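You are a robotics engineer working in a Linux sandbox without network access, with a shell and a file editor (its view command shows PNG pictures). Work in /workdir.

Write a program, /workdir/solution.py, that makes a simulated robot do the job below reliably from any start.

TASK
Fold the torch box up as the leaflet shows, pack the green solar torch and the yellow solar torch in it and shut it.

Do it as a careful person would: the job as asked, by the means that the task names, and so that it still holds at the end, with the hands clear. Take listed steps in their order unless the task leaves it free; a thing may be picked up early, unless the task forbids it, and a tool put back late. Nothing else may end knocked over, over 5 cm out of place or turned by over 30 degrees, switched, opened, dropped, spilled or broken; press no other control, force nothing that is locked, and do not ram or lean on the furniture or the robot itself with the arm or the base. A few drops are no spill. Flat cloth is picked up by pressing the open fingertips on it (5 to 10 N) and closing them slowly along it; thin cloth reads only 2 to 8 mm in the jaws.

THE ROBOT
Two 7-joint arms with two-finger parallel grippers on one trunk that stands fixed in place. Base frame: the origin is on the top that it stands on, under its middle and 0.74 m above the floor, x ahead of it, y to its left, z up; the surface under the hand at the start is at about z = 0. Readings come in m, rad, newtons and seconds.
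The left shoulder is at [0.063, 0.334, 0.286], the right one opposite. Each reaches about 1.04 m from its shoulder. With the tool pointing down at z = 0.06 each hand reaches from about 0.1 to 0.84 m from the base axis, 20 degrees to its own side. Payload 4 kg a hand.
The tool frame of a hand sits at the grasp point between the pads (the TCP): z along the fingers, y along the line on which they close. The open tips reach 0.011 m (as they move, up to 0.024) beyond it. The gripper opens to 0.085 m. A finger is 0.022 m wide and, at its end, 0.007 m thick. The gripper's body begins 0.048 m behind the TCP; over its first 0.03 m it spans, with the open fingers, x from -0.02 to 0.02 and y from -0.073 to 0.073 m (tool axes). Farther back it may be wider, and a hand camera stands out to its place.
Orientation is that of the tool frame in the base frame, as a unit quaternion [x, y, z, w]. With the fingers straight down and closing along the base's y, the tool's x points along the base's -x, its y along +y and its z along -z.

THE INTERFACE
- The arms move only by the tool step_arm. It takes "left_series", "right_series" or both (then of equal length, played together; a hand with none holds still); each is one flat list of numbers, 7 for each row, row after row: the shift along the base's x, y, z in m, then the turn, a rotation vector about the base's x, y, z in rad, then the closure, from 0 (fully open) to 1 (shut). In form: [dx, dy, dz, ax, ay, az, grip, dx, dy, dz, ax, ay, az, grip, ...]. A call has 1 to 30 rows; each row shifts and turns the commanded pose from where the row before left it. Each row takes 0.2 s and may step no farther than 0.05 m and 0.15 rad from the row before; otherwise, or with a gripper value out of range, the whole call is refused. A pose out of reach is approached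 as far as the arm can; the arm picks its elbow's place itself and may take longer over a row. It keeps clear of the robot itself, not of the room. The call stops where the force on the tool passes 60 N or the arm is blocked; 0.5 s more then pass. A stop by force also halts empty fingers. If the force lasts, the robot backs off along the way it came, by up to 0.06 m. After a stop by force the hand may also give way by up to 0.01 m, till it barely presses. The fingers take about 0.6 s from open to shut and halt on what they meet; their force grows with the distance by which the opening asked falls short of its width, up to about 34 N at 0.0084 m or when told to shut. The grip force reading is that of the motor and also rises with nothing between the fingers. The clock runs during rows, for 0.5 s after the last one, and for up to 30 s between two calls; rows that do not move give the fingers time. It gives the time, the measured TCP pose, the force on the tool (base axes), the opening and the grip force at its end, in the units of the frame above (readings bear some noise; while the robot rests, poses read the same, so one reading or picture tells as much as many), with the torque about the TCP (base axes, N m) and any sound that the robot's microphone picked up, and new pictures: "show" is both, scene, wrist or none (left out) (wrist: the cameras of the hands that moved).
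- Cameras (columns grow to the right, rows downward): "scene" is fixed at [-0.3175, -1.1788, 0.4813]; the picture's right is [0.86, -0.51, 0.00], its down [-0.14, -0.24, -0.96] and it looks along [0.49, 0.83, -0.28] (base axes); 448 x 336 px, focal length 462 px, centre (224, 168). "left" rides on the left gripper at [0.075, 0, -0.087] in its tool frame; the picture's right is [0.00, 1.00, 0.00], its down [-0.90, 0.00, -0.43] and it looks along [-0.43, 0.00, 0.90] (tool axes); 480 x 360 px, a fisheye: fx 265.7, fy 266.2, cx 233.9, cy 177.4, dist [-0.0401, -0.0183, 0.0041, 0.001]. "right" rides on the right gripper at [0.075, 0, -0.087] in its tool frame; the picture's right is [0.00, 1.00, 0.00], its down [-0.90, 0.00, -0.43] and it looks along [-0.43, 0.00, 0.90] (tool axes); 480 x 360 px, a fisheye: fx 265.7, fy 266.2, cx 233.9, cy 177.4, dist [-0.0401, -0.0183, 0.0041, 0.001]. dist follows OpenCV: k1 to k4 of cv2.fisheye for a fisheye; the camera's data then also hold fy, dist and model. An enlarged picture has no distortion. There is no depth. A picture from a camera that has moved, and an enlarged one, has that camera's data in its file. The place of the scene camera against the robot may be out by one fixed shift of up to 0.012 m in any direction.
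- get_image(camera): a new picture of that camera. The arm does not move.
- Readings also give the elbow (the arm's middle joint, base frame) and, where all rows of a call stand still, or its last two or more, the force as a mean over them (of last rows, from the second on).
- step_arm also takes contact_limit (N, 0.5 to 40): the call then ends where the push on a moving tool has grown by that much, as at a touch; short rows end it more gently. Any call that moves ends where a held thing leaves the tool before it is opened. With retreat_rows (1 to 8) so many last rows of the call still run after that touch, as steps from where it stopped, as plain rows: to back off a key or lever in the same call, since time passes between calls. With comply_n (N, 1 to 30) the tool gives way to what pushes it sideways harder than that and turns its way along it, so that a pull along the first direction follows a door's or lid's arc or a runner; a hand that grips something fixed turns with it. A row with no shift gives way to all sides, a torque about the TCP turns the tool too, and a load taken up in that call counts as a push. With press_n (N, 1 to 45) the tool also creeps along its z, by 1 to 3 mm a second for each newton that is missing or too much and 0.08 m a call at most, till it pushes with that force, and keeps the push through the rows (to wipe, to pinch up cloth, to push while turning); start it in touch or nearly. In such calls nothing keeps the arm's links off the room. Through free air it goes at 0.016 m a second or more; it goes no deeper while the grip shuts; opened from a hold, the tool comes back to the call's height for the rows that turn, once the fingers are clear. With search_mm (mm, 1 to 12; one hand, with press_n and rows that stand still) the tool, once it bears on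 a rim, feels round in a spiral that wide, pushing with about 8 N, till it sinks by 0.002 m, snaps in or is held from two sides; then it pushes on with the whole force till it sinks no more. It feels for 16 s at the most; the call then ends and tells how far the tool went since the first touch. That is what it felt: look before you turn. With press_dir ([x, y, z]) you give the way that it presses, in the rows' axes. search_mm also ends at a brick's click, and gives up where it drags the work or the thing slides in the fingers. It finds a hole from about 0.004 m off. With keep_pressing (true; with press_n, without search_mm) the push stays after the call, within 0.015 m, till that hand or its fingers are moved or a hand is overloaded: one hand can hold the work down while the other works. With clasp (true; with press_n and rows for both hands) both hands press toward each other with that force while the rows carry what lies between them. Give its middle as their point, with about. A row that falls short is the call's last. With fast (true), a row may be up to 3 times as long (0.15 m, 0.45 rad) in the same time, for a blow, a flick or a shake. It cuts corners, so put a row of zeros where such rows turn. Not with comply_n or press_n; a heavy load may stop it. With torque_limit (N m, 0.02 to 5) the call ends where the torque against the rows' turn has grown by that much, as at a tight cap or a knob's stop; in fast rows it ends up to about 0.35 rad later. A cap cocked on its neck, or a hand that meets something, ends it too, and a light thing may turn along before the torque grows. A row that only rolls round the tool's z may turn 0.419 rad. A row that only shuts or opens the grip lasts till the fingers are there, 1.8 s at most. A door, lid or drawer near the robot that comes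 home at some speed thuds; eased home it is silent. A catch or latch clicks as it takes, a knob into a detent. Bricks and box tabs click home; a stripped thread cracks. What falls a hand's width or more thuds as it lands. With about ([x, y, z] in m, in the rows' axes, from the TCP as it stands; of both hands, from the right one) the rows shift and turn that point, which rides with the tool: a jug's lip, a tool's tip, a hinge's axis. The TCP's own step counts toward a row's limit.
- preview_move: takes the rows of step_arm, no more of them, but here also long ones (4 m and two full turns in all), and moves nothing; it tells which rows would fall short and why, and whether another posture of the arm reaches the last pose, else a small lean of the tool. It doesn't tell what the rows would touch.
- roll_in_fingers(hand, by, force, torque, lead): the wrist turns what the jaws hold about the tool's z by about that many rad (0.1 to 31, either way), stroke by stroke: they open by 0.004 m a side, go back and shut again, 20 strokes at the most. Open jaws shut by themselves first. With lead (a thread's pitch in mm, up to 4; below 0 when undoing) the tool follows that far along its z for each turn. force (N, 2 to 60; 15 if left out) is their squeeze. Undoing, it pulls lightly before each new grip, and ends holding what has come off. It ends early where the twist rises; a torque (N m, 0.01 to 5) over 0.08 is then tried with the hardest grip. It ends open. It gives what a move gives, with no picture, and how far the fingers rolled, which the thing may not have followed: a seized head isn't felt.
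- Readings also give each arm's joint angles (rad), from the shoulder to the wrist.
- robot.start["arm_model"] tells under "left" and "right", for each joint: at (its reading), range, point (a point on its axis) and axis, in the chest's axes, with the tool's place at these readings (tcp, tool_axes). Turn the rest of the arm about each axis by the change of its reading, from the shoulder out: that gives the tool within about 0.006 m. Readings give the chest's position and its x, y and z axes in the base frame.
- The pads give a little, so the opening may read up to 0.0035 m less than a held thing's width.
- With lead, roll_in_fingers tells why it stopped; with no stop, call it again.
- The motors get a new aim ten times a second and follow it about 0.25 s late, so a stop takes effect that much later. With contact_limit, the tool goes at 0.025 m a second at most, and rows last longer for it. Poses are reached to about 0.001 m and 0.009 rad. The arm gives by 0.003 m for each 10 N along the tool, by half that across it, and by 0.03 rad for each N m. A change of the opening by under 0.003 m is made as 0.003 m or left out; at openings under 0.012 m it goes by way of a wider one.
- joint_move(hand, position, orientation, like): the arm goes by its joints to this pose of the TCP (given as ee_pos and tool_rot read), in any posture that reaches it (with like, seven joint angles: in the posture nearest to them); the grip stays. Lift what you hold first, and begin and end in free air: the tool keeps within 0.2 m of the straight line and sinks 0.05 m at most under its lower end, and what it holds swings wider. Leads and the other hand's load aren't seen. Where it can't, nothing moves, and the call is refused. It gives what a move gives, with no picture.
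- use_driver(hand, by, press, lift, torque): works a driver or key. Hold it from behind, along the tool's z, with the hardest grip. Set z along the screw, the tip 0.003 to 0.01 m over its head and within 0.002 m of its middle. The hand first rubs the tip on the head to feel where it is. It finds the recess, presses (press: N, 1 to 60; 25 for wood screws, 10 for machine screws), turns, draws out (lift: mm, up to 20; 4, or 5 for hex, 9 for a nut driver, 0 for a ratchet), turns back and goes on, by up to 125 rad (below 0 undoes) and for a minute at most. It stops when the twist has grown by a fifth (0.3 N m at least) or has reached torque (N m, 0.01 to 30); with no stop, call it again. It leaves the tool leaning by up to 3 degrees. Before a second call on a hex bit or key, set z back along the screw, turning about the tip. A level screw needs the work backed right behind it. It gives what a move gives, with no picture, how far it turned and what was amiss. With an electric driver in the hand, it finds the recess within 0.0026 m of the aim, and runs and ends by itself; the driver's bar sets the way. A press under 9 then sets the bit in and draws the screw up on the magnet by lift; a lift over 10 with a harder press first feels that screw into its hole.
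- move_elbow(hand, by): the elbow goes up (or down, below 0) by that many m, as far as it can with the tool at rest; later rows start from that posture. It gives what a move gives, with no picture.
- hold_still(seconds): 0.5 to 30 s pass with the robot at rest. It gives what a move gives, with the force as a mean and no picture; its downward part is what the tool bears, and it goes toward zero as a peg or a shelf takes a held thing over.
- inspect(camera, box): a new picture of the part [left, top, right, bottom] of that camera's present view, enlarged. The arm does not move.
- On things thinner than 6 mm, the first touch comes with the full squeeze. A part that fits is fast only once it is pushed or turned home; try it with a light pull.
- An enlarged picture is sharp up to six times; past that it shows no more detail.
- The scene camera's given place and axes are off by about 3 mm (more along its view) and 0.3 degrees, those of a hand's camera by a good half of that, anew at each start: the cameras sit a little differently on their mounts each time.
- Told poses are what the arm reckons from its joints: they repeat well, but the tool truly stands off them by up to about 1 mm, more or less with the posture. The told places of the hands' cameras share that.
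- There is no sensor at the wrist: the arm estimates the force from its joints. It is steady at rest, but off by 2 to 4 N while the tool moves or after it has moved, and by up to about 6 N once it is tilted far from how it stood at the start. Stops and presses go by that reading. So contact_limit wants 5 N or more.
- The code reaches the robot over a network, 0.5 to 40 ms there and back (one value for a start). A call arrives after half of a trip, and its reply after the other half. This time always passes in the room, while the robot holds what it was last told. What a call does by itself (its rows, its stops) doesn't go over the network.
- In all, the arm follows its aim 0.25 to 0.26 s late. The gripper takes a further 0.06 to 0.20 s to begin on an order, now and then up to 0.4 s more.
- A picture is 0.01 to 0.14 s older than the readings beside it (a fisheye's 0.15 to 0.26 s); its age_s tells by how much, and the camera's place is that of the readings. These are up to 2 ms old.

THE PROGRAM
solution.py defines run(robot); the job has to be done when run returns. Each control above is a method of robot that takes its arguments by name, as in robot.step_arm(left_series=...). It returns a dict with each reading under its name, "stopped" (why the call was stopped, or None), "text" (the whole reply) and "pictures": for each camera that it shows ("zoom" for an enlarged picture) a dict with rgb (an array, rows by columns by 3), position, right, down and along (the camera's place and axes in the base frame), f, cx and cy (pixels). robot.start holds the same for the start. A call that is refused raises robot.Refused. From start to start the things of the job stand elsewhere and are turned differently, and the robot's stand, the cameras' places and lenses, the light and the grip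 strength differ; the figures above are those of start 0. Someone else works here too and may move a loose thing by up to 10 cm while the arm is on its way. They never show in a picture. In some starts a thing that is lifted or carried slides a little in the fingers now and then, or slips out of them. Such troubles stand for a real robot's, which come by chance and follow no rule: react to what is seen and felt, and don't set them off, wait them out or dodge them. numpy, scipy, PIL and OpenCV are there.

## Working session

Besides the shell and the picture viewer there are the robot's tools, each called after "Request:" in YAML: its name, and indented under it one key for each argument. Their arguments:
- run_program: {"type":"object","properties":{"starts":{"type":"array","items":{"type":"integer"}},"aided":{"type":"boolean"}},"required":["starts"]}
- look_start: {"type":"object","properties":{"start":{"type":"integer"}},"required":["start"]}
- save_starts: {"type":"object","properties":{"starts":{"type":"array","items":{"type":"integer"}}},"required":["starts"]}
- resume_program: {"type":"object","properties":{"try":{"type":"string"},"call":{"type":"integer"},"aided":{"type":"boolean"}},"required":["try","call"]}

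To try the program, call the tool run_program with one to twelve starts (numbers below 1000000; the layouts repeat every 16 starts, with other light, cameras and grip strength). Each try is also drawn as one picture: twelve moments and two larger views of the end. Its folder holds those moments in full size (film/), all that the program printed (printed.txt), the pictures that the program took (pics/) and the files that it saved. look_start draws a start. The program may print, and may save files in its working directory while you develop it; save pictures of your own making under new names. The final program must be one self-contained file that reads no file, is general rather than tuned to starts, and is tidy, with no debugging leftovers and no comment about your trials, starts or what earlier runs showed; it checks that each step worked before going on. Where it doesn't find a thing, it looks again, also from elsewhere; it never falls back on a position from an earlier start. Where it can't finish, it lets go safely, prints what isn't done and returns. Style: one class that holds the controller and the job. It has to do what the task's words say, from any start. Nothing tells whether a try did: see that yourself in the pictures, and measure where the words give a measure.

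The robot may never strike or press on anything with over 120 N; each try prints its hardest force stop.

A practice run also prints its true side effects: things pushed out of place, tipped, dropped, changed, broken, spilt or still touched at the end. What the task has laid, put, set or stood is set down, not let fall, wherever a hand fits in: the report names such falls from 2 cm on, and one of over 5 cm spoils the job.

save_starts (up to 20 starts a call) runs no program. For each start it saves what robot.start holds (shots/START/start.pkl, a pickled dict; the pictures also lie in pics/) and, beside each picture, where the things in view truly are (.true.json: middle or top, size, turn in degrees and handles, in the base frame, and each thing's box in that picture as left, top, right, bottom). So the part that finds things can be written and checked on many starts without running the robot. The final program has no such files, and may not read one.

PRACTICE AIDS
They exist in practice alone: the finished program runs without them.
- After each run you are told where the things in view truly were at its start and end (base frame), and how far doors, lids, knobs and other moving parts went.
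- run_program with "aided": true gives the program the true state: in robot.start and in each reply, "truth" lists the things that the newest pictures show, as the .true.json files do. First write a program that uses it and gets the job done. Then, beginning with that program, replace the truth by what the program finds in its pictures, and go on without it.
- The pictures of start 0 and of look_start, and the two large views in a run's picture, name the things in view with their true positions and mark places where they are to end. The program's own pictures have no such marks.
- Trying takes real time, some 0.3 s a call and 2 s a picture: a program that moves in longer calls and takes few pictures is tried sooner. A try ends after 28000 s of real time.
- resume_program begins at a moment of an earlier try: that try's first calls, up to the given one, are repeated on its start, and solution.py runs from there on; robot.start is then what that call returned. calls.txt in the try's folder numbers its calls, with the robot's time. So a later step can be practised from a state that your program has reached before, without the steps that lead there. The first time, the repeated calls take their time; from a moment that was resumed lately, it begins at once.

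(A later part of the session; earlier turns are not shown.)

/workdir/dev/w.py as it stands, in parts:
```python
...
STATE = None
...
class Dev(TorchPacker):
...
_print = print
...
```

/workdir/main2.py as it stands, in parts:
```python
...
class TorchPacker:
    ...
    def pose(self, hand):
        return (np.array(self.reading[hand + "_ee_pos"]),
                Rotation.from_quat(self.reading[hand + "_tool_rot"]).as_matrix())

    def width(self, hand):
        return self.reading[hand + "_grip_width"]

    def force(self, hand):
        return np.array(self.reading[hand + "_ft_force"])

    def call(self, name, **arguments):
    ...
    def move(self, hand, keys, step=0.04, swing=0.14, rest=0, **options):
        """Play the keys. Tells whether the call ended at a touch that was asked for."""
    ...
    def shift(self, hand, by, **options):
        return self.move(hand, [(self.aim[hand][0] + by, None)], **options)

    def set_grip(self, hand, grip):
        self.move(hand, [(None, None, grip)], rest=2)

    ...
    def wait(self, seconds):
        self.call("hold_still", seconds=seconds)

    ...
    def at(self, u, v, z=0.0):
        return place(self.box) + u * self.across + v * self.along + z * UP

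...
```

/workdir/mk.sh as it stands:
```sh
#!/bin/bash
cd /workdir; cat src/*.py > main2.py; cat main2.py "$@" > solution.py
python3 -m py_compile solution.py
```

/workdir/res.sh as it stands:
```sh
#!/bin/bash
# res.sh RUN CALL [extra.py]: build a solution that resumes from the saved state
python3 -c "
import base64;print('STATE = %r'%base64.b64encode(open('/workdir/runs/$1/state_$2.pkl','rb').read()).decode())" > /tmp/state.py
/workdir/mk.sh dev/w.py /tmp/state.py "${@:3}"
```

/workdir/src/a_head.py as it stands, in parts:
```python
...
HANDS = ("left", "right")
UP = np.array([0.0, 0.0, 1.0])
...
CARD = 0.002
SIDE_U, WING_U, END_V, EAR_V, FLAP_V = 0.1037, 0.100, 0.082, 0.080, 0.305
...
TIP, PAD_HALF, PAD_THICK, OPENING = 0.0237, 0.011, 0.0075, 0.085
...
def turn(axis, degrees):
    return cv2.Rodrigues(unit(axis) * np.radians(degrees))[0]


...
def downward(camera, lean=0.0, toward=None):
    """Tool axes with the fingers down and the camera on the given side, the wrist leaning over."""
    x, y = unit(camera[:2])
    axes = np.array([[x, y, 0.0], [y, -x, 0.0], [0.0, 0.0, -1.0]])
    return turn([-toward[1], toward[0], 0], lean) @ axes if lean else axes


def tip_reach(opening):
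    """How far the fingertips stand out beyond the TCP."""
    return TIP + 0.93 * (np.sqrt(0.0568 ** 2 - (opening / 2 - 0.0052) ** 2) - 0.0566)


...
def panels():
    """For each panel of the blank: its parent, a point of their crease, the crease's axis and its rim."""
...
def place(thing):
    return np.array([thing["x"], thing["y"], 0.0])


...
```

View /workdir/runs/044_start28/film.png

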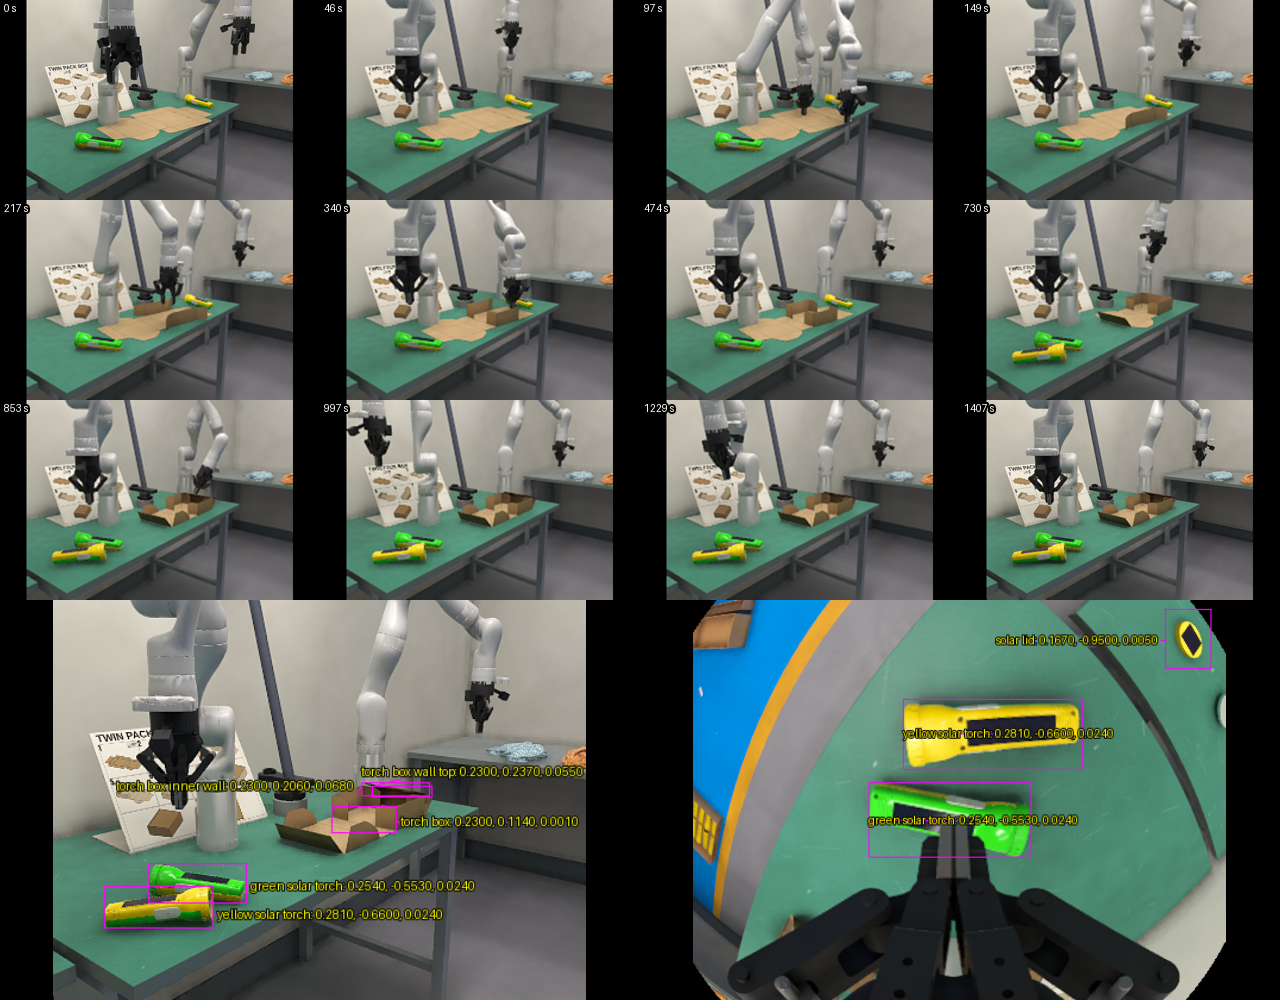

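```bash
cd /workdir; grep -rn "heard\|click" runs/*/printed.txt runs/*/log.txt 2>/dev/null | cut -c1-200 | tail -20
```

```text
runs/029_start12/printed.txt:9:   [152] heard: click, click
runs/029_start12/printed.txt:10:down [89.6, 88.1, 92.3, 90.0] z 0.0411 F [ 1. -0. 19.] w 6.7 13.1 ['heard: click, click'] 
```

```bash
cd /workdir; grep -n "def roll_front\|def front_stroke\|def front_point" -A45 dev/main_v1.py | sed -n 1,130p; cat dev/aid.py
```

```text
495:    def front_strokes(self, u, first, second, sway):
496-        """Lift the far edge of the inner wall, push the front wall upright, then roll the wall over."""
497-        def swayed(axes, part=1.0):
498-            return turn(np.cross(UP, self.across), sway * part) @ axes
499-
500-        def nose(point, lean=0.0, under=0.0):
501-            axes = swayed(downward(first * self.along, lean, -self.along), (lean / 30) ** 2)
502-            return point - axes @ [first * PAD_HALF, 0, TIP - under], axes, 1.0
503-
504-        def fork(point, lean, opening, offset):
505-            axes = swayed(downward(second * self.across, lean, -self.along))
506-            ahead = np.sign(axes[:, 1] @ self.along) * axes[:, 1]
507-            return point - offset * ahead - tip_reach(opening) * axes[:, 2], axes, 1 - opening / OPENING
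508-
509-        pry = self.prying_stroke(self.at(u, -END_V), -self.along, FRONT_CHAIN, first * self.along)
510-        lift = [nose(self.at(u, -END_V - FRONT_CHAIN - 0.01, 0.01))]
511-        lift += [nose(self.chain_point(u, root, roll, 0.063), lean, under) for root, roll, lean, under in
512-                 ((12, 2, 5, 0.018), (17, 6, 18, 0.02), (22, 10, 30, 0.023), (28, 14, 30, 0.026), (35, 16, 30, 0.028))]
513-        lift += [nose(self.chain_point(u, root, 18, 0.037), 30) for root in (45, 55, 65, 75, 85, 90)]
514-        roll = [fork(self.chain_point(u, 90, roll, 0.037), 30, opening, opening / 2 + PAD_THICK)
515-                for roll, opening in ((30, 0), (35, 0.02), (45, 0.045), (58, 0.045), (70, 0.045))]
516-        roll += [fork(self.at(u, -END_V - CARD / 2, z), lean, opening, -opening / 2) for z, lean, opening in
517-                 ((0.054, 30, 0.045), (0.052, 15, 0.045), (0.046, 0, 0.045), (0.032, 0, 0.04),
518-                  (0.024, 0, 0.03), (0.02, 0, 0.02), (0.02, 0, 0.012))]
519-        return pry, lift, roll
520-
521:    def roll_front_wall(self):
522-        strokes = []
523-        for u, first, second, sway in itertools.product((0, 0.02, -0.02), (1, -1), (1, -1), (0, 12)):
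524-            parts = self.front_strokes(u, first, second, sway)
525-            strokes.append((0.05 * abs(u) + 0.0004 * sway, 1.0, sum(parts, []), parts))
526-        spots = [(0.02 * v, u, v) for u in (0, -0.03, 0.03) for v in (0.02, 0.04, 0.055)]
527-        avoid = np.vstack([self.wall_balls((s * 0.045, -0.09), (s * SIDE_U, -EAR_V), (s * SIDE_U, EAR_V), (s * 0.045, 0.09))
528-                           for s in (1, -1)]
529-                          + [balls(self.chain_point(-0.1, 90, roll, 0.072), self.chain_point(0.1, 90, roll, 0.072), 0.02, 11)
530-                             for roll in range(30, 150, 15)])
531-        hand, _, (pry, lift, roll), spot = self.share(strokes, spots, avoid)
532-        self.pin(other(hand), spot, press=0.007)
533-        offset = self.pry_up(hand, pry)
534-        lift, roll = ([(p + offset, axes, grip) for p, axes, grip in part] for part in (lift, roll))
535-        self.move(hand, lift, step=0.008, swing=0.07)
536-        self.wait(3)
537-        self.move(hand, roll, step=0.012, swing=0.1)
538-        self.set_grip(hand, 1.0)
539-        for _ in range(4):
540-            if self.clicks < 2:
541-                self.shift(hand, -0.003 * UP, step=0.002, rest=1)
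542-        self.set_grip(hand, 0.7)
543-        self.shift(hand, 0.075 * UP, step=0.02)
544-        self.lift_off(other(hand))
545-
546-    def tray_balls(self):
547-        return self.wall_balls((-SIDE_U, -END_V), (-SIDE_U, EAR_V), (SIDE_U, EAR_V), (SIDE_U, -END_V), (-SIDE_U, -END_V))
548-
549-    def fold_flap(self):
550-        hinges = [(0.02 * abs(u), self.at(u, FLAP_V)) for u in (0, -0.035, 0.035, -0.07, 0.07)]
551-        spots = [(0.0, u, v) for u in (0, -0.04, 0.04, -0.08, 0.08) for v in (0.17, 0.19)]
552-        avoid = np.vstack([self.tray_balls(), self.wall_balls((-0.1, 0.25), (0.1, 0.25))])
553-        self.fold_over(hinges, self.along, FLAP, 100, spots, avoid)
554-
555-    def fold_wing(self, side):
556-        hinges = [(0.0, self.at(side * WING_U, v)) for v in (0.228, 0.245, 0.262)]
557-        spots = [(0.0, -side * u, v) for u in (0, 0.03, 0.06) for v in (0.17, 0.21, 0.25)]
558-        avoid = np.vstack([self.tray_balls(), self.wall_balls((-WING_U, 0.18), (-WING_U, 0.295), (WING_U, 0.295)),
559-                           self.wall_balls((side * 0.045, 0.2), (side * 0.045, 0.28))])
560-        self.fold_over(hinges, side * self.across, WING, 157, spots, avoid)
561-
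562-    def lid_point(self, u, angles, reach):
563-        """A point on the outer face of the last panel, for angles of the back wall, the lid and the flap."""
564-        def way(degrees):
565-            return np.cos(np.radians(degrees)) * self.along + np.sin(np.radians(degrees)) * UP
566-        lengths = (WALL, LID)[:len(angles) - 1] + (reach,)

# ---------------------------------------------------------------- dev
import pickle, time
np.set_printoptions(precision=4, suppress=True, linewidth=200)
class Dev(TorchPacker):
    def __init__(self, robot, n0=0):
        self.truth = {}; self.n = n0; self.shots = []; self.room = 0
        if 'arm_model' not in robot.start:
            print('no arm model in start'); robot.start['arm_model'] = {h: {'point': [[0.063, sg * 0.334, 0]]} for h, sg in zip(HANDS, (1, -1))}
        super().__init__(robot); self.take(robot.start)
        for h in HANDS:
            if self.width(h) < 0.004: self.grip[h] = 1.0
    def take(self, r):
        for t in r.get('truth') or []: self.truth[t['name'].replace('torch box ', '')] = t
    def call(self, name, **a):
        before = self.reading.get(a.get('hand', '') + '_joint angles'); t0 = self.reading['time']
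        r = super().call(name, **a); self.n += 1; self.take(r)
        if name == 'step_arm':
            for h in HANDS:
                if h + '_series' in a:
                    dev = np.linalg.norm(self.posture(h, *self.pose(h))[0] - r[h + '_elbow'])
                    self.maxdev = max(getattr(self, 'maxdev', 0), dev)
                    self.maxf = max(getattr(self, 'maxf', 0), np.linalg.norm(self.force(h)))
        if getattr(self, 'jv', 0) and name in ('move_elbow', 'joint_move'):
            h = a['hand']; print('   [%d]' % self.n, name, h, np.round(before, 1), '->', np.round(r[h + '_joint angles'], 1), 'dt %.1f' % (r['time'] - t0), 'off %.4f' % np.linalg.norm(self.pose(h)[0] - self.aim[h][0]), r['stopped'])
        for l in r['text'].split('\n'):
            if 'click' in l or 'thud' in l or 'sound' in l or 'heard' in l: print('   [%d]' % self.n, l)
        return r
    def ang(self, tag='', cams=('scene',)):
        for c in cams: self.call('get_image', camera=c)
        b = self.truth['torch box']
        short = lambda n: ''.join(w[0] for w in n.split()) if n.count(' ') else n
        now = {short(n): round(t['now']) for n, t in sorted(self.truth.items()) if 'now' in t}
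        now['box'] = (*b['centre'][:2], b['yaw'], b['tilt'])
        last = getattr(self, 'last', {}); self.last = now
        print('#%d %s:' % (self.n, tag), ' '.join('%s=%s' % (n, v) for n, v in now.items() if v != last.get(n, 0)),
              '' if tag.startswith(' ') else '| t=%.0f room %.3f elb %.2f F %.0f' % (self.reading['time'], self.room, getattr(self, 'maxdev', 0), getattr(self, 'maxf', 0)))
        if not tag.startswith(' '): self.maxdev = self.maxf = 0
    def trace(self, every=3, cams=('scene',)):
        """split long slow moves and print the angles on the way"""
        move = self.move
        def traced(hand, keys, step=0.04, **k):
            if len(keys) <= every or step > 0.02: return move(hand, keys, step=step, **k)
            for i in range(0, len(keys), every):
                r = move(hand, keys[i:i + every], step=step, **k)
                self.ang('    %d F=%s w=%.1f' % (i + every, self.force(hand).round(), self.width(hand) * 1000), cams)
                if r: return r
            return False
        self.move = traced
    def dump(self, name='state.pkl'):
        pickle.dump(dict(reading={k: v for k, v in self.reading.items() if k != 'pictures'}, aim=self.aim, grip=self.grip, origin=self.origin, across=self.across, along=self.along), open(name, 'wb'))
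    def true_box(self):
        b = self.truth['torch box']; self.origin = np.array([*b['centre'][:2], 0.])
        along = heading(b['yaw'] + 90); ac = heading(b['yaw'])
        self.along = along; self.across = ac * np.sign(ac[0]); self.s = -np.sign(along[1])
    def true_torch(self, name):
        t = self.truth[name + ' solar torch']; return np.array(t['centre']), heading(t['yaw'] + 90)
    def true_leaflet(self):
        t = self.truth.get('box leaflet')
        if t:
            a, b, c = heading(t['yaw']), heading(t['yaw'] + 90), np.array(t['centre']) * [1, 1, 0]
            self.leaflet = np.vstack([balls(c - 0.2 * a + (z * 0.55 - 0.0965 + 0.012) * b + z * UP, c + 0.2 * a + (z * 0.55 - 0.0965 + 0.012) * b + z * UP, 0.012, 21) for z in np.arange(0.005, 0.266, 0.02)])
```

```bash
cd /workdir; cut -c1-200 runs/029_start12/printed.txt; tail -45 runs/029_start12/solution.py; for r in runs/028_start12 runs/027_start12; do echo $r; cut -c1-200 $r/printed.txt | tail -22; done; ls runs | tail -20
```

```text
[0.282  0.0024 0.0541] 0.03211483113748713 0.0406
w 0.030 [90.4, 101.5, 49.7, 90.0] z 0.0465 F [1. 1. 2.] w 30.7 2.2 [] 
w 0.020 [90.3, 101.2, 62.1, 90.0] z 0.0444 F [1. 1. 4.] w 20.5 7.7 [] ['stopped', 'text', 'time', 'truth', 'pictures']
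w 0.012 [89.3, 90.3, 77.7, 90.0] z 0.0449 F [-0. -1.  5.] w 16.6 17.0 [] 
w 0.007 [90.0, 85.3, 94.5, 90.0] z 0.0432 F [0. 2. 4.] w 7.0 2.3 [] 
w 0.003 [89.6, 86.0, 94.4, 90.0] z 0.0431 F [ 2. -2.  2.] w 6.4 12.6 [] 
down [89.6, 86.0, 94.4, 90.0] z 0.0431 F [ 1. -2.  9.] w 6.4 12.7 [] 
down [89.6, 87.4, 93.0, 90.0] z 0.0430 F [ 1. -0. 16.] w 6.4 12.7 [] 
   [152] heard: click, click
down [89.6, 88.1, 92.3, 90.0] z 0.0411 F [ 1. -0. 19.] w 6.7 13.1 ['heard: click, click'] 
open [89.6, 88.0, 91.4, 90.0] z 0.0411 F [ 1. -1.  3.] w 33.6 0.0 [] 
above [89.6, 88.0, 91.4, 90.0] z 0.0972 F [2. 1. 1.] w 0.0 34.1 [] 
press [89.6, 88.0, 91.4, 90.0] z 0.0939 F [2. 1. 2.] w 0.0 33.6 [] 
press [89.8, 88.1, 91.3, 90.0] z 0.0921 F [1. 1. 6.] w 0.0 32.1 [] 
press [90.4, 88.3, 91.1, 90.0] z 0.0917 F [-1.  1. 12.] w 0.0 31.8 [] 
press [90.4, 88.3, 91.1, 90.0] z 0.0915 F [-2.  2. 18.] w 0.0 31.5 [] 
press [90.4, 92.2, 87.2, 90.0] z 0.0913 F [-3.  3. 25.] w 0.0 32.0 [] 
off [89.6, 92.3, 87.1, 90.0] z 0.1119 F [2. 0. 1.] w 0.0 33.8 [] 
        if not tag.startswith(' '): self.maxdev = self.maxf = 0
    def trace(self, every=3, cams=('scene',)):
        """split long slow moves and print the angles on the way"""
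        move = self.move
        def traced(hand, keys, step=0.04, **k):
            if len(keys) <= every or step > 0.02: return move(hand, keys, step=step, **k)
            for i in range(0, len(keys), every):
                r = move(hand, keys[i:i + every], step=step, **k)
                self.ang('    %d F=%s w=%.1f' % (i + every, self.force(hand).round(), self.width(hand) * 1000), cams)
                if r: return r
            return False
        self.move = traced
    def true_box(self):
        b = self.truth['torch box']; self.origin = np.array([*b['centre'][:2], 0.])
        along = heading(b['yaw'] + 90); ac = heading(b['yaw'])
        self.along = along; self.across = ac * np.sign(ac[0]); self.s = -np.sign(along[1])
    def true_torch(self, name):
        t = self.truth[name + ' solar torch']; return np.array(t['centre']), heading(t['yaw'] + 90)
    def true_leaflet(self):
        t = self.truth.get('box leaflet')
        if t:
            a, b, c = heading(t['yaw']), heading(t['yaw'] + 90), np.array(t['centre']) * [1, 1, 0]
            self.leaflet = np.vstack([balls(c - 0.2 * a + (z * 0.55 - 0.0965 + 0.012) * b + z * UP, c + 0.2 * a + (z * 0.55 - 0.0965 + 0.012) * b + z * UP, 0.012, 21) for z in np.arange(0.005, 0.266, 0.02)])
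def run(robot):
    j = Dev(robot, 137); j.true_box(); hand = 'left'
    def st(tag):
        r = j.reading
        extra = [l for l in r['text'].split('\n') if not l.startswith(('left_', 'right_', 'chest', 'time', 'left joints'))]
        j.call('get_image', camera='scene'); T = j.truth
        print(tag, [T[n]['now'] for n in ('front wall', 'wall top', 'inner wall', 'left side')], 'z %.4f' % j.pose(hand)[0][2], 'F', j.force(hand).round(0), 'w %.1f' % (1000 * j.width(hand)), r[hand + '_grasp_force'], extra, [k for k in r if not k.startswith(('left', 'right', 'chest'))] if tag == 'w 0.020' else '')
    p, R = j.pose(hand); n = np.sign(R[:, 1] @ j.along) * R[:, 1]; w0 = j.width(hand); z0 = p[2] - tip_reach(w0)
    print(p, z0, w0)
    for z, w in ((0.024, 0.03), (0.02, 0.02), (0.02, 0.012), (0.02, 0.007), (0.02, 0.003)):
        q = p + n * (w - w0) / 2; q[2] = z + tip_reach(w)
        try: j.move(hand, [(q, None, 1 - w / OPENING)], step=0.012, rest=2)
        except Trouble as e: print(e)
        st('w %.3f' % w)
    for i in range(3):
        j.shift(hand, -0.003 * UP, step=0.002, rest=1); st('down')
    j.set_grip(hand, 0.6); st('open')
    j.shift(hand, 0.07 * UP); j.set_grip(hand, 1.0)
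    p = j.at(0, -0.0795, 0.074 + TIP); j.move(hand, [(p, downward(j.pose(hand)[1][:, 0]))]); st('above')
    for i in range(5):
        j.shift(hand, -0.003 * UP, step=0.002, rest=1); st('press')
    j.shift(hand, 0.03 * UP); st('off')
runs/028_start12
[0.282  0.0024 0.0541] 0.03211483113748713 0.0406
w 0.030 [90.4, 101.9, 49.5, 90.0] z 0.0467 F [ 1. -0.  3.] w 30.4 0.9 ["left joints allow a turn about the tool's z of: [5.061, -2.967]"] 
w 0.020 [90.4, 101.7, 61.4, 90.0] z 0.0439 F [2. 0. 3.] w 20.8 1.7 ["left joints allow a turn about the tool's z of: [5.061, -2.967]"] ['stopped', 'text', 'time', 'truth', 'pictures']
w 0.012 [89.3, 88.7, 79.8, 90.0] z 0.0445 F [ 0. -0.  6.] w 16.3 19.2 ["left joints allow a turn about the tool's z of: [5.061, -2.967]"] 
Traceback (most recent call last):
  File "solution.py", line 625, in run
    j.move(hand, [(q, None, 1 - w / OPENING)], step=0.012, rest=2); st('w %.3f' % w)
    ~~~~~~^^^^^^^^^^^^^^^^^^^^^^^^^^^^^^^^^^^^^^^^^^^^^^^^^^^^^^^^
  File "solution.py", line 140, in move
    raise Trouble(f"the {hand} hand was {reply['stopped']}")
<run_path>.Trouble: the left hand was stopped in row 3 (left hand): the held thing left the tool; the commanded pose is now the measured one
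runs/027_start12
#74 ear: lbe=87 lfe=-31 ls=90 rbe=-30 rfe=-30 rs=92 box=(0.266, -0.062, 178.0, 0) | t=182 room 0.085 elb 0.07 F 2
#85 ear: rbe=85 rs=90 box=(0.256, -0.052, -177.0, 0) | t=216 room 0.017 elb 0.08 F 3
#95 ear: lfe=86 box=(0.263, -0.057, -173.0, 0) | t=247 room 0.082 elb 0.12 F 2
#106 ear: rfe=88 box=(0.262, -0.062, -175.0, 0) | t=281 room 0.002 elb 0.10 F 4
#114     3 F=[1. 6. 0.] w=0.0: fw=2 iw=6 wt=6 
#116     6 F=[0. 5. 2.] w=0.0: fw=10 iw=13 wt=13 box=(0.263, -0.062, -175.0, 0) 
#118     9 F=[-0.  4.  3.] w=0.0: fw=22 iw=14 wt=16 
#120   held:  
#123     3 F=[0. 1. 0.] w=0.0: fw=15 iw=4 wt=8 
#125     6 F=[0. 2. 2.] w=0.0: fw=33 iw=8 wt=12 
#127     9 F=[-1.  2.  0.] w=0.0: fw=66 iw=6 lfe=88 ls=89 rfe=89 wt=10 
#129     12 F=[ 1.  2. -1.] w=0.0: fw=90 iw=7 lfe=90 rfe=90 wt=11 
#131   held:  
#133     3 F=[1. 1. 4.] w=45.4: iw=13 wt=31 
#135     6 F=[-2.  1.  3.] w=45.4: iw=11 wt=71 
#137     9 F=[ 2. -1.  4.] w=40.6: iw=35 ls=90 wt=101 
#139     12 F=[-0. -0.  9.] w=17.9: fw=89 iw=70 wt=96 
#141   held: iw=73 wt=93 
#144   held: fw=90 iw=104 wt=76 
#148 rolled: iw=100 wt=79 | t=337 room 0.008 elb 0.18 F 22
#151 end:  | t=344 room 0.008 elb 0.09 F 3
029_start12
030_start12
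031_start12
032_start12
033_start12
034_start12
035_start12
036_start12
037_start12
038_start12
039_start12
040_start12
041_start12
042_start12
043_start0
043_start14
043_start23
043_start8
044_start16
044_start28
```

```bash
cd /workdir; cat > dev/x.py <<'EOF'
def resume(robot, n0):
    j = Dev.__new__(Dev); j.__dict__.update(pickle.loads(base64.b64decode(STATE))); j.robot, j.reading = robot, robot.start
    j.n = n0; j.aim = {h: j.pose(h) for h in HANDS}; j.grip = {h: 1.0 if j.width(h) < 0.003 else 1 - j.width(h) / OPENING for h in HANDS}
    j.attempt = 0
    return j
def st(j, tag, names, hand, cams=('scene',)):
    F, w, g, p = j.force(hand).round(0), 1000 * j.width(hand), j.reading[hand + '_grasp_force'], j.pose(hand)[0]
    T = {}
    for c in cams: j.call('get_image', camera=c); T.update(getattr(j, 'fresh', {}))
    _print('#%d' % j.n, tag, [T[n].get('now') if n in T else None for n in names], 'loc', ((p - place(j.box)) @ turn(UP, j.box['yaw']) * 1000).round(1), 'F', F, 'w %.1f g %.1f' % (w, g), 'clicks', j.clicks)
    return T
def true_box(j, cam='scene'):
    j.call('get_image', camera=cam); b = j.fresh['torch box']
    j.box.update(x=b['centre'][0], y=b['centre'][1], yaw=b['yaw'])
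    for p in panels():
        if p in j.fresh and 'now' in j.fresh[p]: j.box[p] = j.fresh[p]['now']
EOF
cat > /tmp/e.py <<'EOF'
def run(robot):
    j = resume(robot, 206); true_box(j); hand = 'left'; N = ('front wall', 'wall top', 'inner wall')
    st(j, 'start', N, hand)
    j.holding[hand] = 'card'
    for w in (0.007, 0.003):
        try: j.move(hand, [(None, None, 1 - w / OPENING)], rest=2)
        except Trouble as e: _print(e)
        st(j, 'w %.3f' % w, N, hand)
    for i in range(5):
        try: j.shift(hand, -0.003 * UP, step=0.002, rest=1)
        except Trouble as e: _print(e)
        st(j, 'down', N, hand)
        if j.clicks >= 2: break
    j.set_grip(hand, 0.7); st(j, 'open', N, hand)
EOF
./res.sh 044_start28 159 dev/x.py /tmp/e.py
```

```text
(no output)
```

Request:
resume_program:
  try: "044_start28"
  call: 206
  aided: true

```text
start 28: the program ran to its end; ended at 528 s after 18 calls; force stops 0; side effects: twin box is still touched; twin box inner is still touched; picture: runs/045_start28/film.png
truly, at the start (base frame, m): torch box middle [0.244, -0.089, 0.001], turned 166.0 degrees; green solar torch middle [0.254, -0.553, 0.024], turned 120.0 degrees; torch box inside top [0.244, -0.091, 0.002], turned 166.0 degrees; yellow solar torch middle [0.245, 0.199, 0.024], turned 86.0 degrees; torch box left front ear middle [0.403, -0.016, 0.001], turned to -0.0 degrees (shut 90.0, open 0.0); torch box left side middle [0.377, -0.122, 0.001], turned to -0.0 degrees (shut 90.0, open 0.0); torch box left lid wing middle [0.312, -0.344, 0.001], turned to 0.0 degrees (shut 90.0, open 0.0); torch box inner wall middle [0.288, 0.091, 0.001], turned to -0.0 degrees (shut 90.0, open 0.0); torch box wall top middle [0.28, 0.057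, 0.001], turned to -0.0 degrees (shut 90.0, open 0.0); torch box front wall middle [0.272, 0.023, 0.001], turned to -0.0 degrees (shut 90.0, open 0.0)
truly, at the end (base frame, m): torch box middle [0.251, -0.091, 0.001], turned 168.0 degrees; green solar torch middle [0.254, -0.553, 0.024], turned 120.0 degrees; torch box inside top [0.251, -0.092, 0.002], turned 168.0 degrees; yellow solar torch middle [0.245, 0.199, 0.024], turned 86.0 degrees; torch box wall top middle [0.268, -0.012, 0.067], turned to 84.8 degrees (shut 90.0, open 0.0); torch box inner wall middle [0.265, -0.026, 0.037], turned to 74.2 degrees (shut 90.0, open 0.0); torch box front wall middle [0.269, -0.01, 0.034], turned to 89.0 degrees (shut 90.0, open 0.0); torch box right front ear middle [0.196, 0.003, 0.034], turned to 89.6 degrees (shut 90.0, open 0.0); torch box left back ear middle [0.307, -0.186, 0.034], turned to 85.8 degrees (shut 90.0, open 0.0); torch box back wall middle [0.228, -0.203, 0.001], turned to 0.1 degrees (shut 90.0, open 0.0); torch box left front ear middle [0.34, -0.028, 0.034], turned to 89.6 degrees (shut 90.0, open 0.0); torch box left side middle [0.353, -0.112, 0.034], turned to 90.0 degrees (shut 90.0, open 0.0); torch box right back ear middle [0.162, -0.156, 0.034], turned to 84.4 degrees (shut 90.0, open 0.0); torch box right side middle [0.15, -0.069, 0.034], turned to 90.0 degrees (shut 90.0, open 0.0); torch box lid middle [0.204, -0.312, 0.001], turned to -0.1 degrees (shut 90.0, open 0.0); torch box left lid wing middle [0.327, -0.343, 0.001], turned to 0.3 degrees (shut 90.0, open 0.0)
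truly, parts that move: torch box left front ear turns from 90 (shut) to 0 (open) degrees: -0 at the start, -52 to 149 on the way, 89.6 at the end; torch box left side turns from 90 (shut) to 0 (open) degrees: -0 at the start, -0 to 156.1 on the way, 90 at the end; torch box left lid wing turns from 90 (shut) to 0 (open) degrees: 0 at the start, 0 to 0.4 on the way, 0.3 at the end; torch box inner wall turns from 90 (shut) to 0 (open) degrees: -0 at the start, -1 to 74.2 on the way, 74.2 at the end; torch box wall top turns from 90 (shut) to 0 (open) degrees: -0 at the start, -1.4 to 102.3 on the way, 84.8 at the end; torch box front wall turns from 90 (shut) to 0 (open) degrees: -0 at the start, -0 to 90.4 on the way, 89 at the end; torch box lid flap turns from 90 (shut) to 0 (open) degrees: -0 at the start, -0 to 0.1 on the way, 0.1 at the end; torch box right front ear turns from 90 (shut) to 0 (open) degrees: -0 at the start, -55.8 to 150.5 on the way, 89.6 at the end
#208 start [90.4, 102.3, 31.2] loc [ 16.1 -62.5  54.4] F [ 1. -0.  5.] w 41.0 g 0.9 clicks 0
#210 w 0.007 [90.4, 98.1, 65.9] loc [ 16.5 -73.5  54.4] F [ 4. 16.  7.] w 16.4 g 25.1 clicks 0
#212 w 0.003 [90.4, 97.8, 66.3] loc [ 16.6 -73.3  54.4] F [ 4. 16. 10.] w 16.4 g 25.1 clicks 0
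#214 down [90.4, 97.5, 66.7] loc [ 16.7 -73.1  54.4] F [ 4. 17. 14.] w 16.4 g 24.6 clicks 0
#216 down [90.4, 97.3, 67.0] loc [ 16.6 -73.   54.4] F [ 4. 18. 21.] w 16.4 g 24.6 clicks 0
#218 down [90.4, 97.1, 67.3] loc [ 16.6 -72.9  54.3] F [ 2. 19. 30.] w 16.4 g 24.8 clicks 0
#220 down [90.4, 97.0, 67.5] loc [ 16.2 -72.8  54.3] F [ 1. 20. 36.] w 16.4 g 25.1 clicks 0
#222 down [90.4, 96.8, 67.7] loc [ 16.3 -72.6  52.8] F [ 1. 21. 40.] w 16.8 g 25.5 clicks 0
#224 open [89.0, 84.8, 74.2] loc [ 16.3 -73.9  53.5] F [ 0. -0.  1.] w 25.4 g 1.0 clicks 0
```

```bash
cd /workdir; sed -i 's/resume(robot, 206)/resume(robot, 207)/' /tmp/e.py; ./res.sh 044_start28 159 dev/x.py /tmp/e.py
```

```text
(no output)
```

Request:
resume_program:
  try: "044_start28"
  call: 207
  aided: true

```text
start 28: the program ran to its end; ended at 528 s after 18 calls; force stops 0; side effects: twin box is still touched; picture: runs/046_start28/film.png
truly, at the start (base frame, m): torch box middle [0.244, -0.089, 0.001], turned 166.0 degrees; green solar torch middle [0.254, -0.553, 0.024], turned 120.0 degrees; torch box inside top [0.244, -0.091, 0.002], turned 166.0 degrees; yellow solar torch middle [0.245, 0.199, 0.024], turned 86.0 degrees; torch box left front ear middle [0.403, -0.016, 0.001], turned to -0.0 degrees (shut 90.0, open 0.0); torch box left side middle [0.377, -0.122, 0.001], turned to -0.0 degrees (shut 90.0, open 0.0); torch box left lid wing middle [0.312, -0.344, 0.001], turned to 0.0 degrees (shut 90.0, open 0.0); torch box inner wall middle [0.288, 0.091, 0.001], turned to -0.0 degrees (shut 90.0, open 0.0); torch box wall top middle [0.28, 0.057, 0.001], turned to -0.0 degrees (shut 90.0, open 0.0); torch box front wall middle [0.272, 0.023, 0.001],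 turned to -0.0 degrees (shut 90.0, open 0.0)
truly, at the end (base frame, m): torch box middle [0.252, -0.089, 0.001], turned 168.0 degrees; green solar torch middle [0.254, -0.553, 0.024], turned 120.0 degrees; torch box inside top [0.252, -0.091, 0.002], turned 168.0 degrees; yellow solar torch middle [0.245, 0.199, 0.024], turned 86.0 degrees; torch box front wall middle [0.269, -0.009, 0.034], turned to 89.6 degrees (shut 90.0, open 0.0); torch box inner wall middle [0.268, -0.014, 0.035], turned to 92.4 degrees (shut 90.0, open 0.0); torch box wall top middle [0.269, -0.011, 0.067], turned to 86.9 degrees (shut 90.0, open 0.0); torch box right front ear middle [0.196, 0.004, 0.034], turned to 89.6 degrees (shut 90.0, open 0.0); torch box left back ear middle [0.307, -0.185, 0.034], turned to 85.8 degrees (shut 90.0, open 0.0); torch box back wall middle [0.228, -0.202, 0.001], turned to 0.1 degrees (shut 90.0, open 0.0); torch box left side middle [0.353, -0.111, 0.034], turned to 90.0 degrees (shut 90.0, open 0.0); torch box right back ear middle [0.162, -0.155, 0.034], turned to 84.4 degrees (shut 90.0, open 0.0); torch box right side middle [0.151, -0.068, 0.034], turned to 90.0 degrees (shut 90.0, open 0.0); torch box lid middle [0.204, -0.311, 0.001], turned to -0.1 degrees (shut 90.0, open 0.0); torch box left lid wing middle [0.327, -0.341, 0.001], turned to 0.3 degrees (shut 90.0, open 0.0); torch box right lid wing middle [0.081, -0.289, 0.001], turned to 0.2 degrees (shut 90.0, open 0.0)
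truly, parts that move: torch box left front ear turns from 90 (shut) to 0 (open) degrees: -0 at the start, -0 to 90 on the way, 89.6 at the end; torch box left side turns from 90 (shut) to 0 (open) degrees: -0 at the start, -0 to 90 on the way, 90 at the end; torch box left lid wing turns from 90 (shut) to 0 (open) degrees: 0 at the start, 0 to 0.3 on the way, 0.3 at the end; torch box inner wall turns from 90 (shut) to 0 (open) degrees: -0 at the start, -0 to 93.9 on the way, 92.4 at the end; torch box wall top turns from 90 (shut) to 0 (open) degrees: -0 at the start, -0 to 102.3 on the way, 86.9 at the end; torch box front wall turns from 90 (shut) to 0 (open) degrees: -0 at the start, -0 to 90.4 on the way, 89.6 at the end; torch box right front ear turns from 90 (shut) to 0 (open) degrees: 90 at the start, 89.6 to 90 on the way, 89.6 at the end; torch box left back ear turns from 90 (shut) to 0 (open) degrees: 85.8 at the start, 85.8 to 85.8 on the way, 85.8 at the end
#209 start [89.4, 98.2, 67.1] loc [ 16.2 -74.6  46.9] F [ 0. -2. 10.] w 17.5 g 17.9 clicks 0
#211 w 0.007 [89.4, 93.1, 73.9] loc [ 16.4 -75.2  47.1] F [ 0. -1.  9.] w 16.4 g 31.9 clicks 0
#213 w 0.003 [89.4, 90.8, 77.0] loc [ 16.4 -75.5  47.1] F [ 1. -1.  9.] w 16.0 g 31.6 clicks 0
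#215 down [89.3, 88.8, 79.8] loc [ 16.3 -75.8  47.1] F [-0.  2. 16.] w 15.2 g 31.4 clicks 0
#217 down [89.4, 85.1, 84.8] loc [ 16.3 -76.2  47.1] F [-1.  4. 26.] w 14.4 g 30.7 clicks 0
#219 down [89.6, 81.8, 89.3] loc [ 16.2 -76.4  47.1] F [-2.  5. 34.] w 13.7 g 28.1 clicks 0
#221 down [89.9, 79.9, 91.7] loc [ 16.3 -76.5  46.9] F [-3.  6. 39.] w 13.3 g 27.0 clicks 0
#223 down [90.0, 86.5, 93.9] loc [ 15.6 -79.6  32.9] F [ 1.  4. 12.] w 6.2 g 7.9 clicks 0
#225 open [89.6, 86.9, 92.4] loc [ 15.6 -79.7  32.4] F [0. 1. 1.] w 25.4 g 0.1 clicks 0
```

```bash
cd /workdir; cat > /tmp/e.py <<'EOF'
def run(robot):
    j = resume(robot, 206); true_box(j); hand = 'left'; N = ('front wall', 'wall top', 'inner wall')
    st(j, 'start', N, hand)
    R = j.pose(hand)[1]; R = downward(R[:, 0])
    for z, w in ((0.024, 0.032), (0.02, 0.026), (0.021, 0.02), (0.023, 0.012), (0.025, 0.004), (0.027, 0.0)):
        p = j.at(0.016, -END_V - CARD / 2 + max(w, 0.007) / 2, z + tip_reach(w))
        try: j.move(hand, [(p, R, 1 - w / OPENING)], step=0.012, rest=2)
        except Trouble as e: _print(e)
        st(j, 'w %.3f' % w, N, hand)
    j.wait(5)
    j.set_grip(hand, 0.7); st(j, 'open', N, hand)
    j.shift(hand, 0.06 * UP, step=0.02)
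    j.move(hand, [(j.at(0.016, -0.077, 0.074 + TIP), R, 1.0)], rest=2); st(j, 'above', N, hand)
    for i in range(6):
        try: j.shift(hand, -0.003 * UP, step=0.002, rest=1)
        except Trouble as e: _print(e)
        st(j, 'press', N, hand)
        if j.clicks >= 2: break
    j.shift(hand, 0.03 * UP); st(j, 'off', N, hand)
EOF
./res.sh 044_start28 159 dev/x.py /tmp/e.py
```

```text
(no output)
```

Request:
resume_program:
  try: "044_start28"
  call: 206
  aided: true

```text
start 28: the program ran to its end; ended at 542 s after 34 calls; force stops 0; side effects: twin box is still touched; picture: runs/047_start28/film.png
truly, at the start (base frame, m): torch box middle [0.244, -0.089, 0.001], turned 166.0 degrees; green solar torch middle [0.254, -0.553, 0.024], turned 120.0 degrees; torch box inside top [0.244, -0.091, 0.002], turned 166.0 degrees; yellow solar torch middle [0.245, 0.199, 0.024], turned 86.0 degrees; torch box left front ear middle [0.403, -0.016, 0.001], turned to -0.0 degrees (shut 90.0, open 0.0); torch box left side middle [0.377, -0.122, 0.001], turned to -0.0 degrees (shut 90.0, open 0.0); torch box left lid wing middle [0.312, -0.344, 0.001], turned to 0.0 degrees (shut 90.0, open 0.0); torch box inner wall middle [0.288, 0.091, 0.001], turned to -0.0 degrees (shut 90.0, open 0.0); torch box wall top middle [0.28, 0.057, 0.001], turned to -0.0 degrees (shut 90.0, open 0.0); torch box front wall middle [0.272, 0.023, 0.001], turned to -0.0 degrees (shut 90.0, open 0.0)
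truly, at the end (base frame, m): torch box middle [0.252, -0.088, 0.001], turned 168.0 degrees; green solar torch middle [0.254, -0.553, 0.024], turned 120.0 degrees; torch box inside top [0.252, -0.09, 0.002], turned 168.0 degrees; yellow solar torch middle [0.245, 0.199, 0.024], turned 86.0 degrees; torch box wall top middle [0.269, -0.01, 0.068], turned to 72.9 degrees (shut 90.0, open 0.0); torch box inner wall middle [0.268, -0.013, 0.036], turned to 106.1 degrees (shut 90.0, open 0.0); torch box front wall middle [0.269, -0.008, 0.034], turned to 89.7 degrees (shut 90.0, open 0.0); torch box left back ear middle [0.307, -0.184, 0.034], turned to 85.7 degrees (shut 90.0, open 0.0); torch box back wall middle [0.228, -0.201, 0.001], turned to 0.1 degrees (shut 90.0, open 0.0); torch box right front ear middle [0.196, 0.005, 0.034], turned to 89.6 degrees (shut 90.0, open 0.0); torch box left side middle [0.353, -0.11, 0.034], turned to 90.0 degrees (shut 90.0, open 0.0); torch box right back ear middle [0.162, -0.153, 0.034], turned to 84.4 degrees (shut 90.0, open 0.0); torch box right side middle [0.151, -0.067, 0.034], turned to 90.0 degrees (shut 90.0, open 0.0); torch box lid middle [0.204, -0.31, 0.001], turned to -0.1 degrees (shut 90.0, open 0.0); torch box left lid wing middle [0.326, -0.341, 0.001], turned to 0.3 degrees (shut 90.0, open 0.0); torch box right lid wing middle [0.08, -0.287, 0.001], turned to 0.2 degrees (shut 90.0, open 0.0)
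truly, parts that move: torch box left front ear turns from 90 (shut) to 0 (open) degrees: -0 at the start, -0 to 90 on the way, 89.6 at the end; torch box left side turns from 90 (shut) to 0 (open) degrees: -0 at the start, -0 to 90 on the way, 90 at the end; torch box left lid wing turns from 90 (shut) to 0 (open) degrees: 0 at the start, 0 to 0.3 on the way, 0.3 at the end; torch box inner wall turns from 90 (shut) to 0 (open) degrees: -0 at the start, -0 to 107.4 on the way, 106.1 at the end; torch box wall top turns from 90 (shut) to 0 (open) degrees: -0 at the start, -0 to 102.3 on the way, 72.9 at the end; torch box front wall turns from 90 (shut) to 0 (open) degrees: -0 at the start, -0 to 90.4 on the way, 89.7 at the end; torch box right front ear turns from 90 (shut) to 0 (open) degrees: 90 at the start, 89.6 to 90 on the way, 89.6 at the end; torch box left back ear turns from 90 (shut) to 0 (open) degrees: 85.8 at the start, 85.7 to 85.8 on the way, 85.7 at the end
#208 start [90.4, 102.3, 31.2] loc [ 16.1 -62.5  54.4] F [ 1. -0.  5.] w 41.0 g 0.9 clicks 0
#210 w 0.032 [90.4, 101.8, 47.5] loc [ 16.6 -67.6  46.1] F [ 1. -0.  2.] w 32.0 g 1.0 clicks 0
#212 w 0.026 [90.4, 101.7, 55.9] loc [ 16.4 -70.9  42.7] F [ 1. -1.  3.] w 26.5 g 0.4 clicks 0
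#214 w 0.020 [90.3, 101.4, 61.7] loc [ 16.5 -73.1  43.9] F [ 0. -2. -0.] w 20.3 g 1.0 clicks 0
#216 w 0.012 [89.3, 88.2, 80.4] loc [ 16.4 -76.1  44.8] F [-0. -5. -1.] w 16.0 g 11.5 clicks 0
#218 w 0.004 [89.8, 73.1, 107.1] loc [ 16.2 -80.9  46.2] F [ 3. -1. -3.] w 6.2 g 7.7 clicks 0
#220 w 0.000 [89.8, 72.9, 107.3] loc [ 16.5 -80.7  47.5] F [ 1. -3. -7.] w 6.2 g 32.4 clicks 0
#223 open [89.7, 72.9, 106.2] loc [ 16.5 -80.9  47.4] F [ 0.  0. -0.] w 25.4 g 0.0 clicks 0
#226 above [89.8, 72.9, 106.2] loc [ 16.1 -77.8  96.1] F [2. 1. 2.] w 0.0 g 23.8 clicks 0
#228 press [89.8, 72.9, 106.2] loc [ 16.1 -77.7  93.6] F [1. 1. 2.] w 0.0 g 24.0 clicks 0
#230 press [89.8, 72.9, 106.1] loc [ 16.2 -77.6  92.8] F [1. 2. 7.] w 0.0 g 23.7 clicks 0
#232 press [89.9, 72.9, 106.2] loc [ 16.2 -77.4  92.5] F [-0.  3. 13.] w 0.0 g 24.2 clicks 0
#234 press [90.4, 72.2, 106.8] loc [ 16.2 -76.6  92.4] F [ 0.  3. 20.] w 0.0 g 23.9 clicks 0
#236 press [90.4, 72.2, 106.8] loc [ 16.2 -76.6  92.4] F [-2.  4. 26.] w 0.0 g 23.8 clicks 0
#238 press [90.4, 72.2, 106.8] loc [ 16.2 -76.5  92.3] F [-2.  5. 32.] w 0.0 g 23.3 clicks 0
#240 off [89.7, 72.9, 106.1] loc [ 16.5 -78.5 109. ] F [ 1. -0. -0.] w 0.0 g 24.1 clicks 0
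```

```bash
cd /workdir; cat > /tmp/e.py <<'EOF'
def run(robot):
    j = resume(robot, 218); true_box(j); hand = 'left'; N = ('front wall', 'wall top', 'inner wall')
    st(j, 'start', N, hand)
    for w in (0.003, 0.0015):
      j.grip[hand] = 1 - w / OPENING
      for i in range(5):
        try: j.shift(hand, -0.003 * UP, step=0.002, rest=1)
        except Trouble as e: _print(e)
        st(j, 'down', N, hand)
        if j.clicks >= 2: break
      if j.clicks >= 2: break
    j.set_grip(hand, 0.7); st(j, 'open', N, hand)
EOF
./res.sh 044_start28 159 dev/x.py /tmp/e.py
```

```text
(no output)
```

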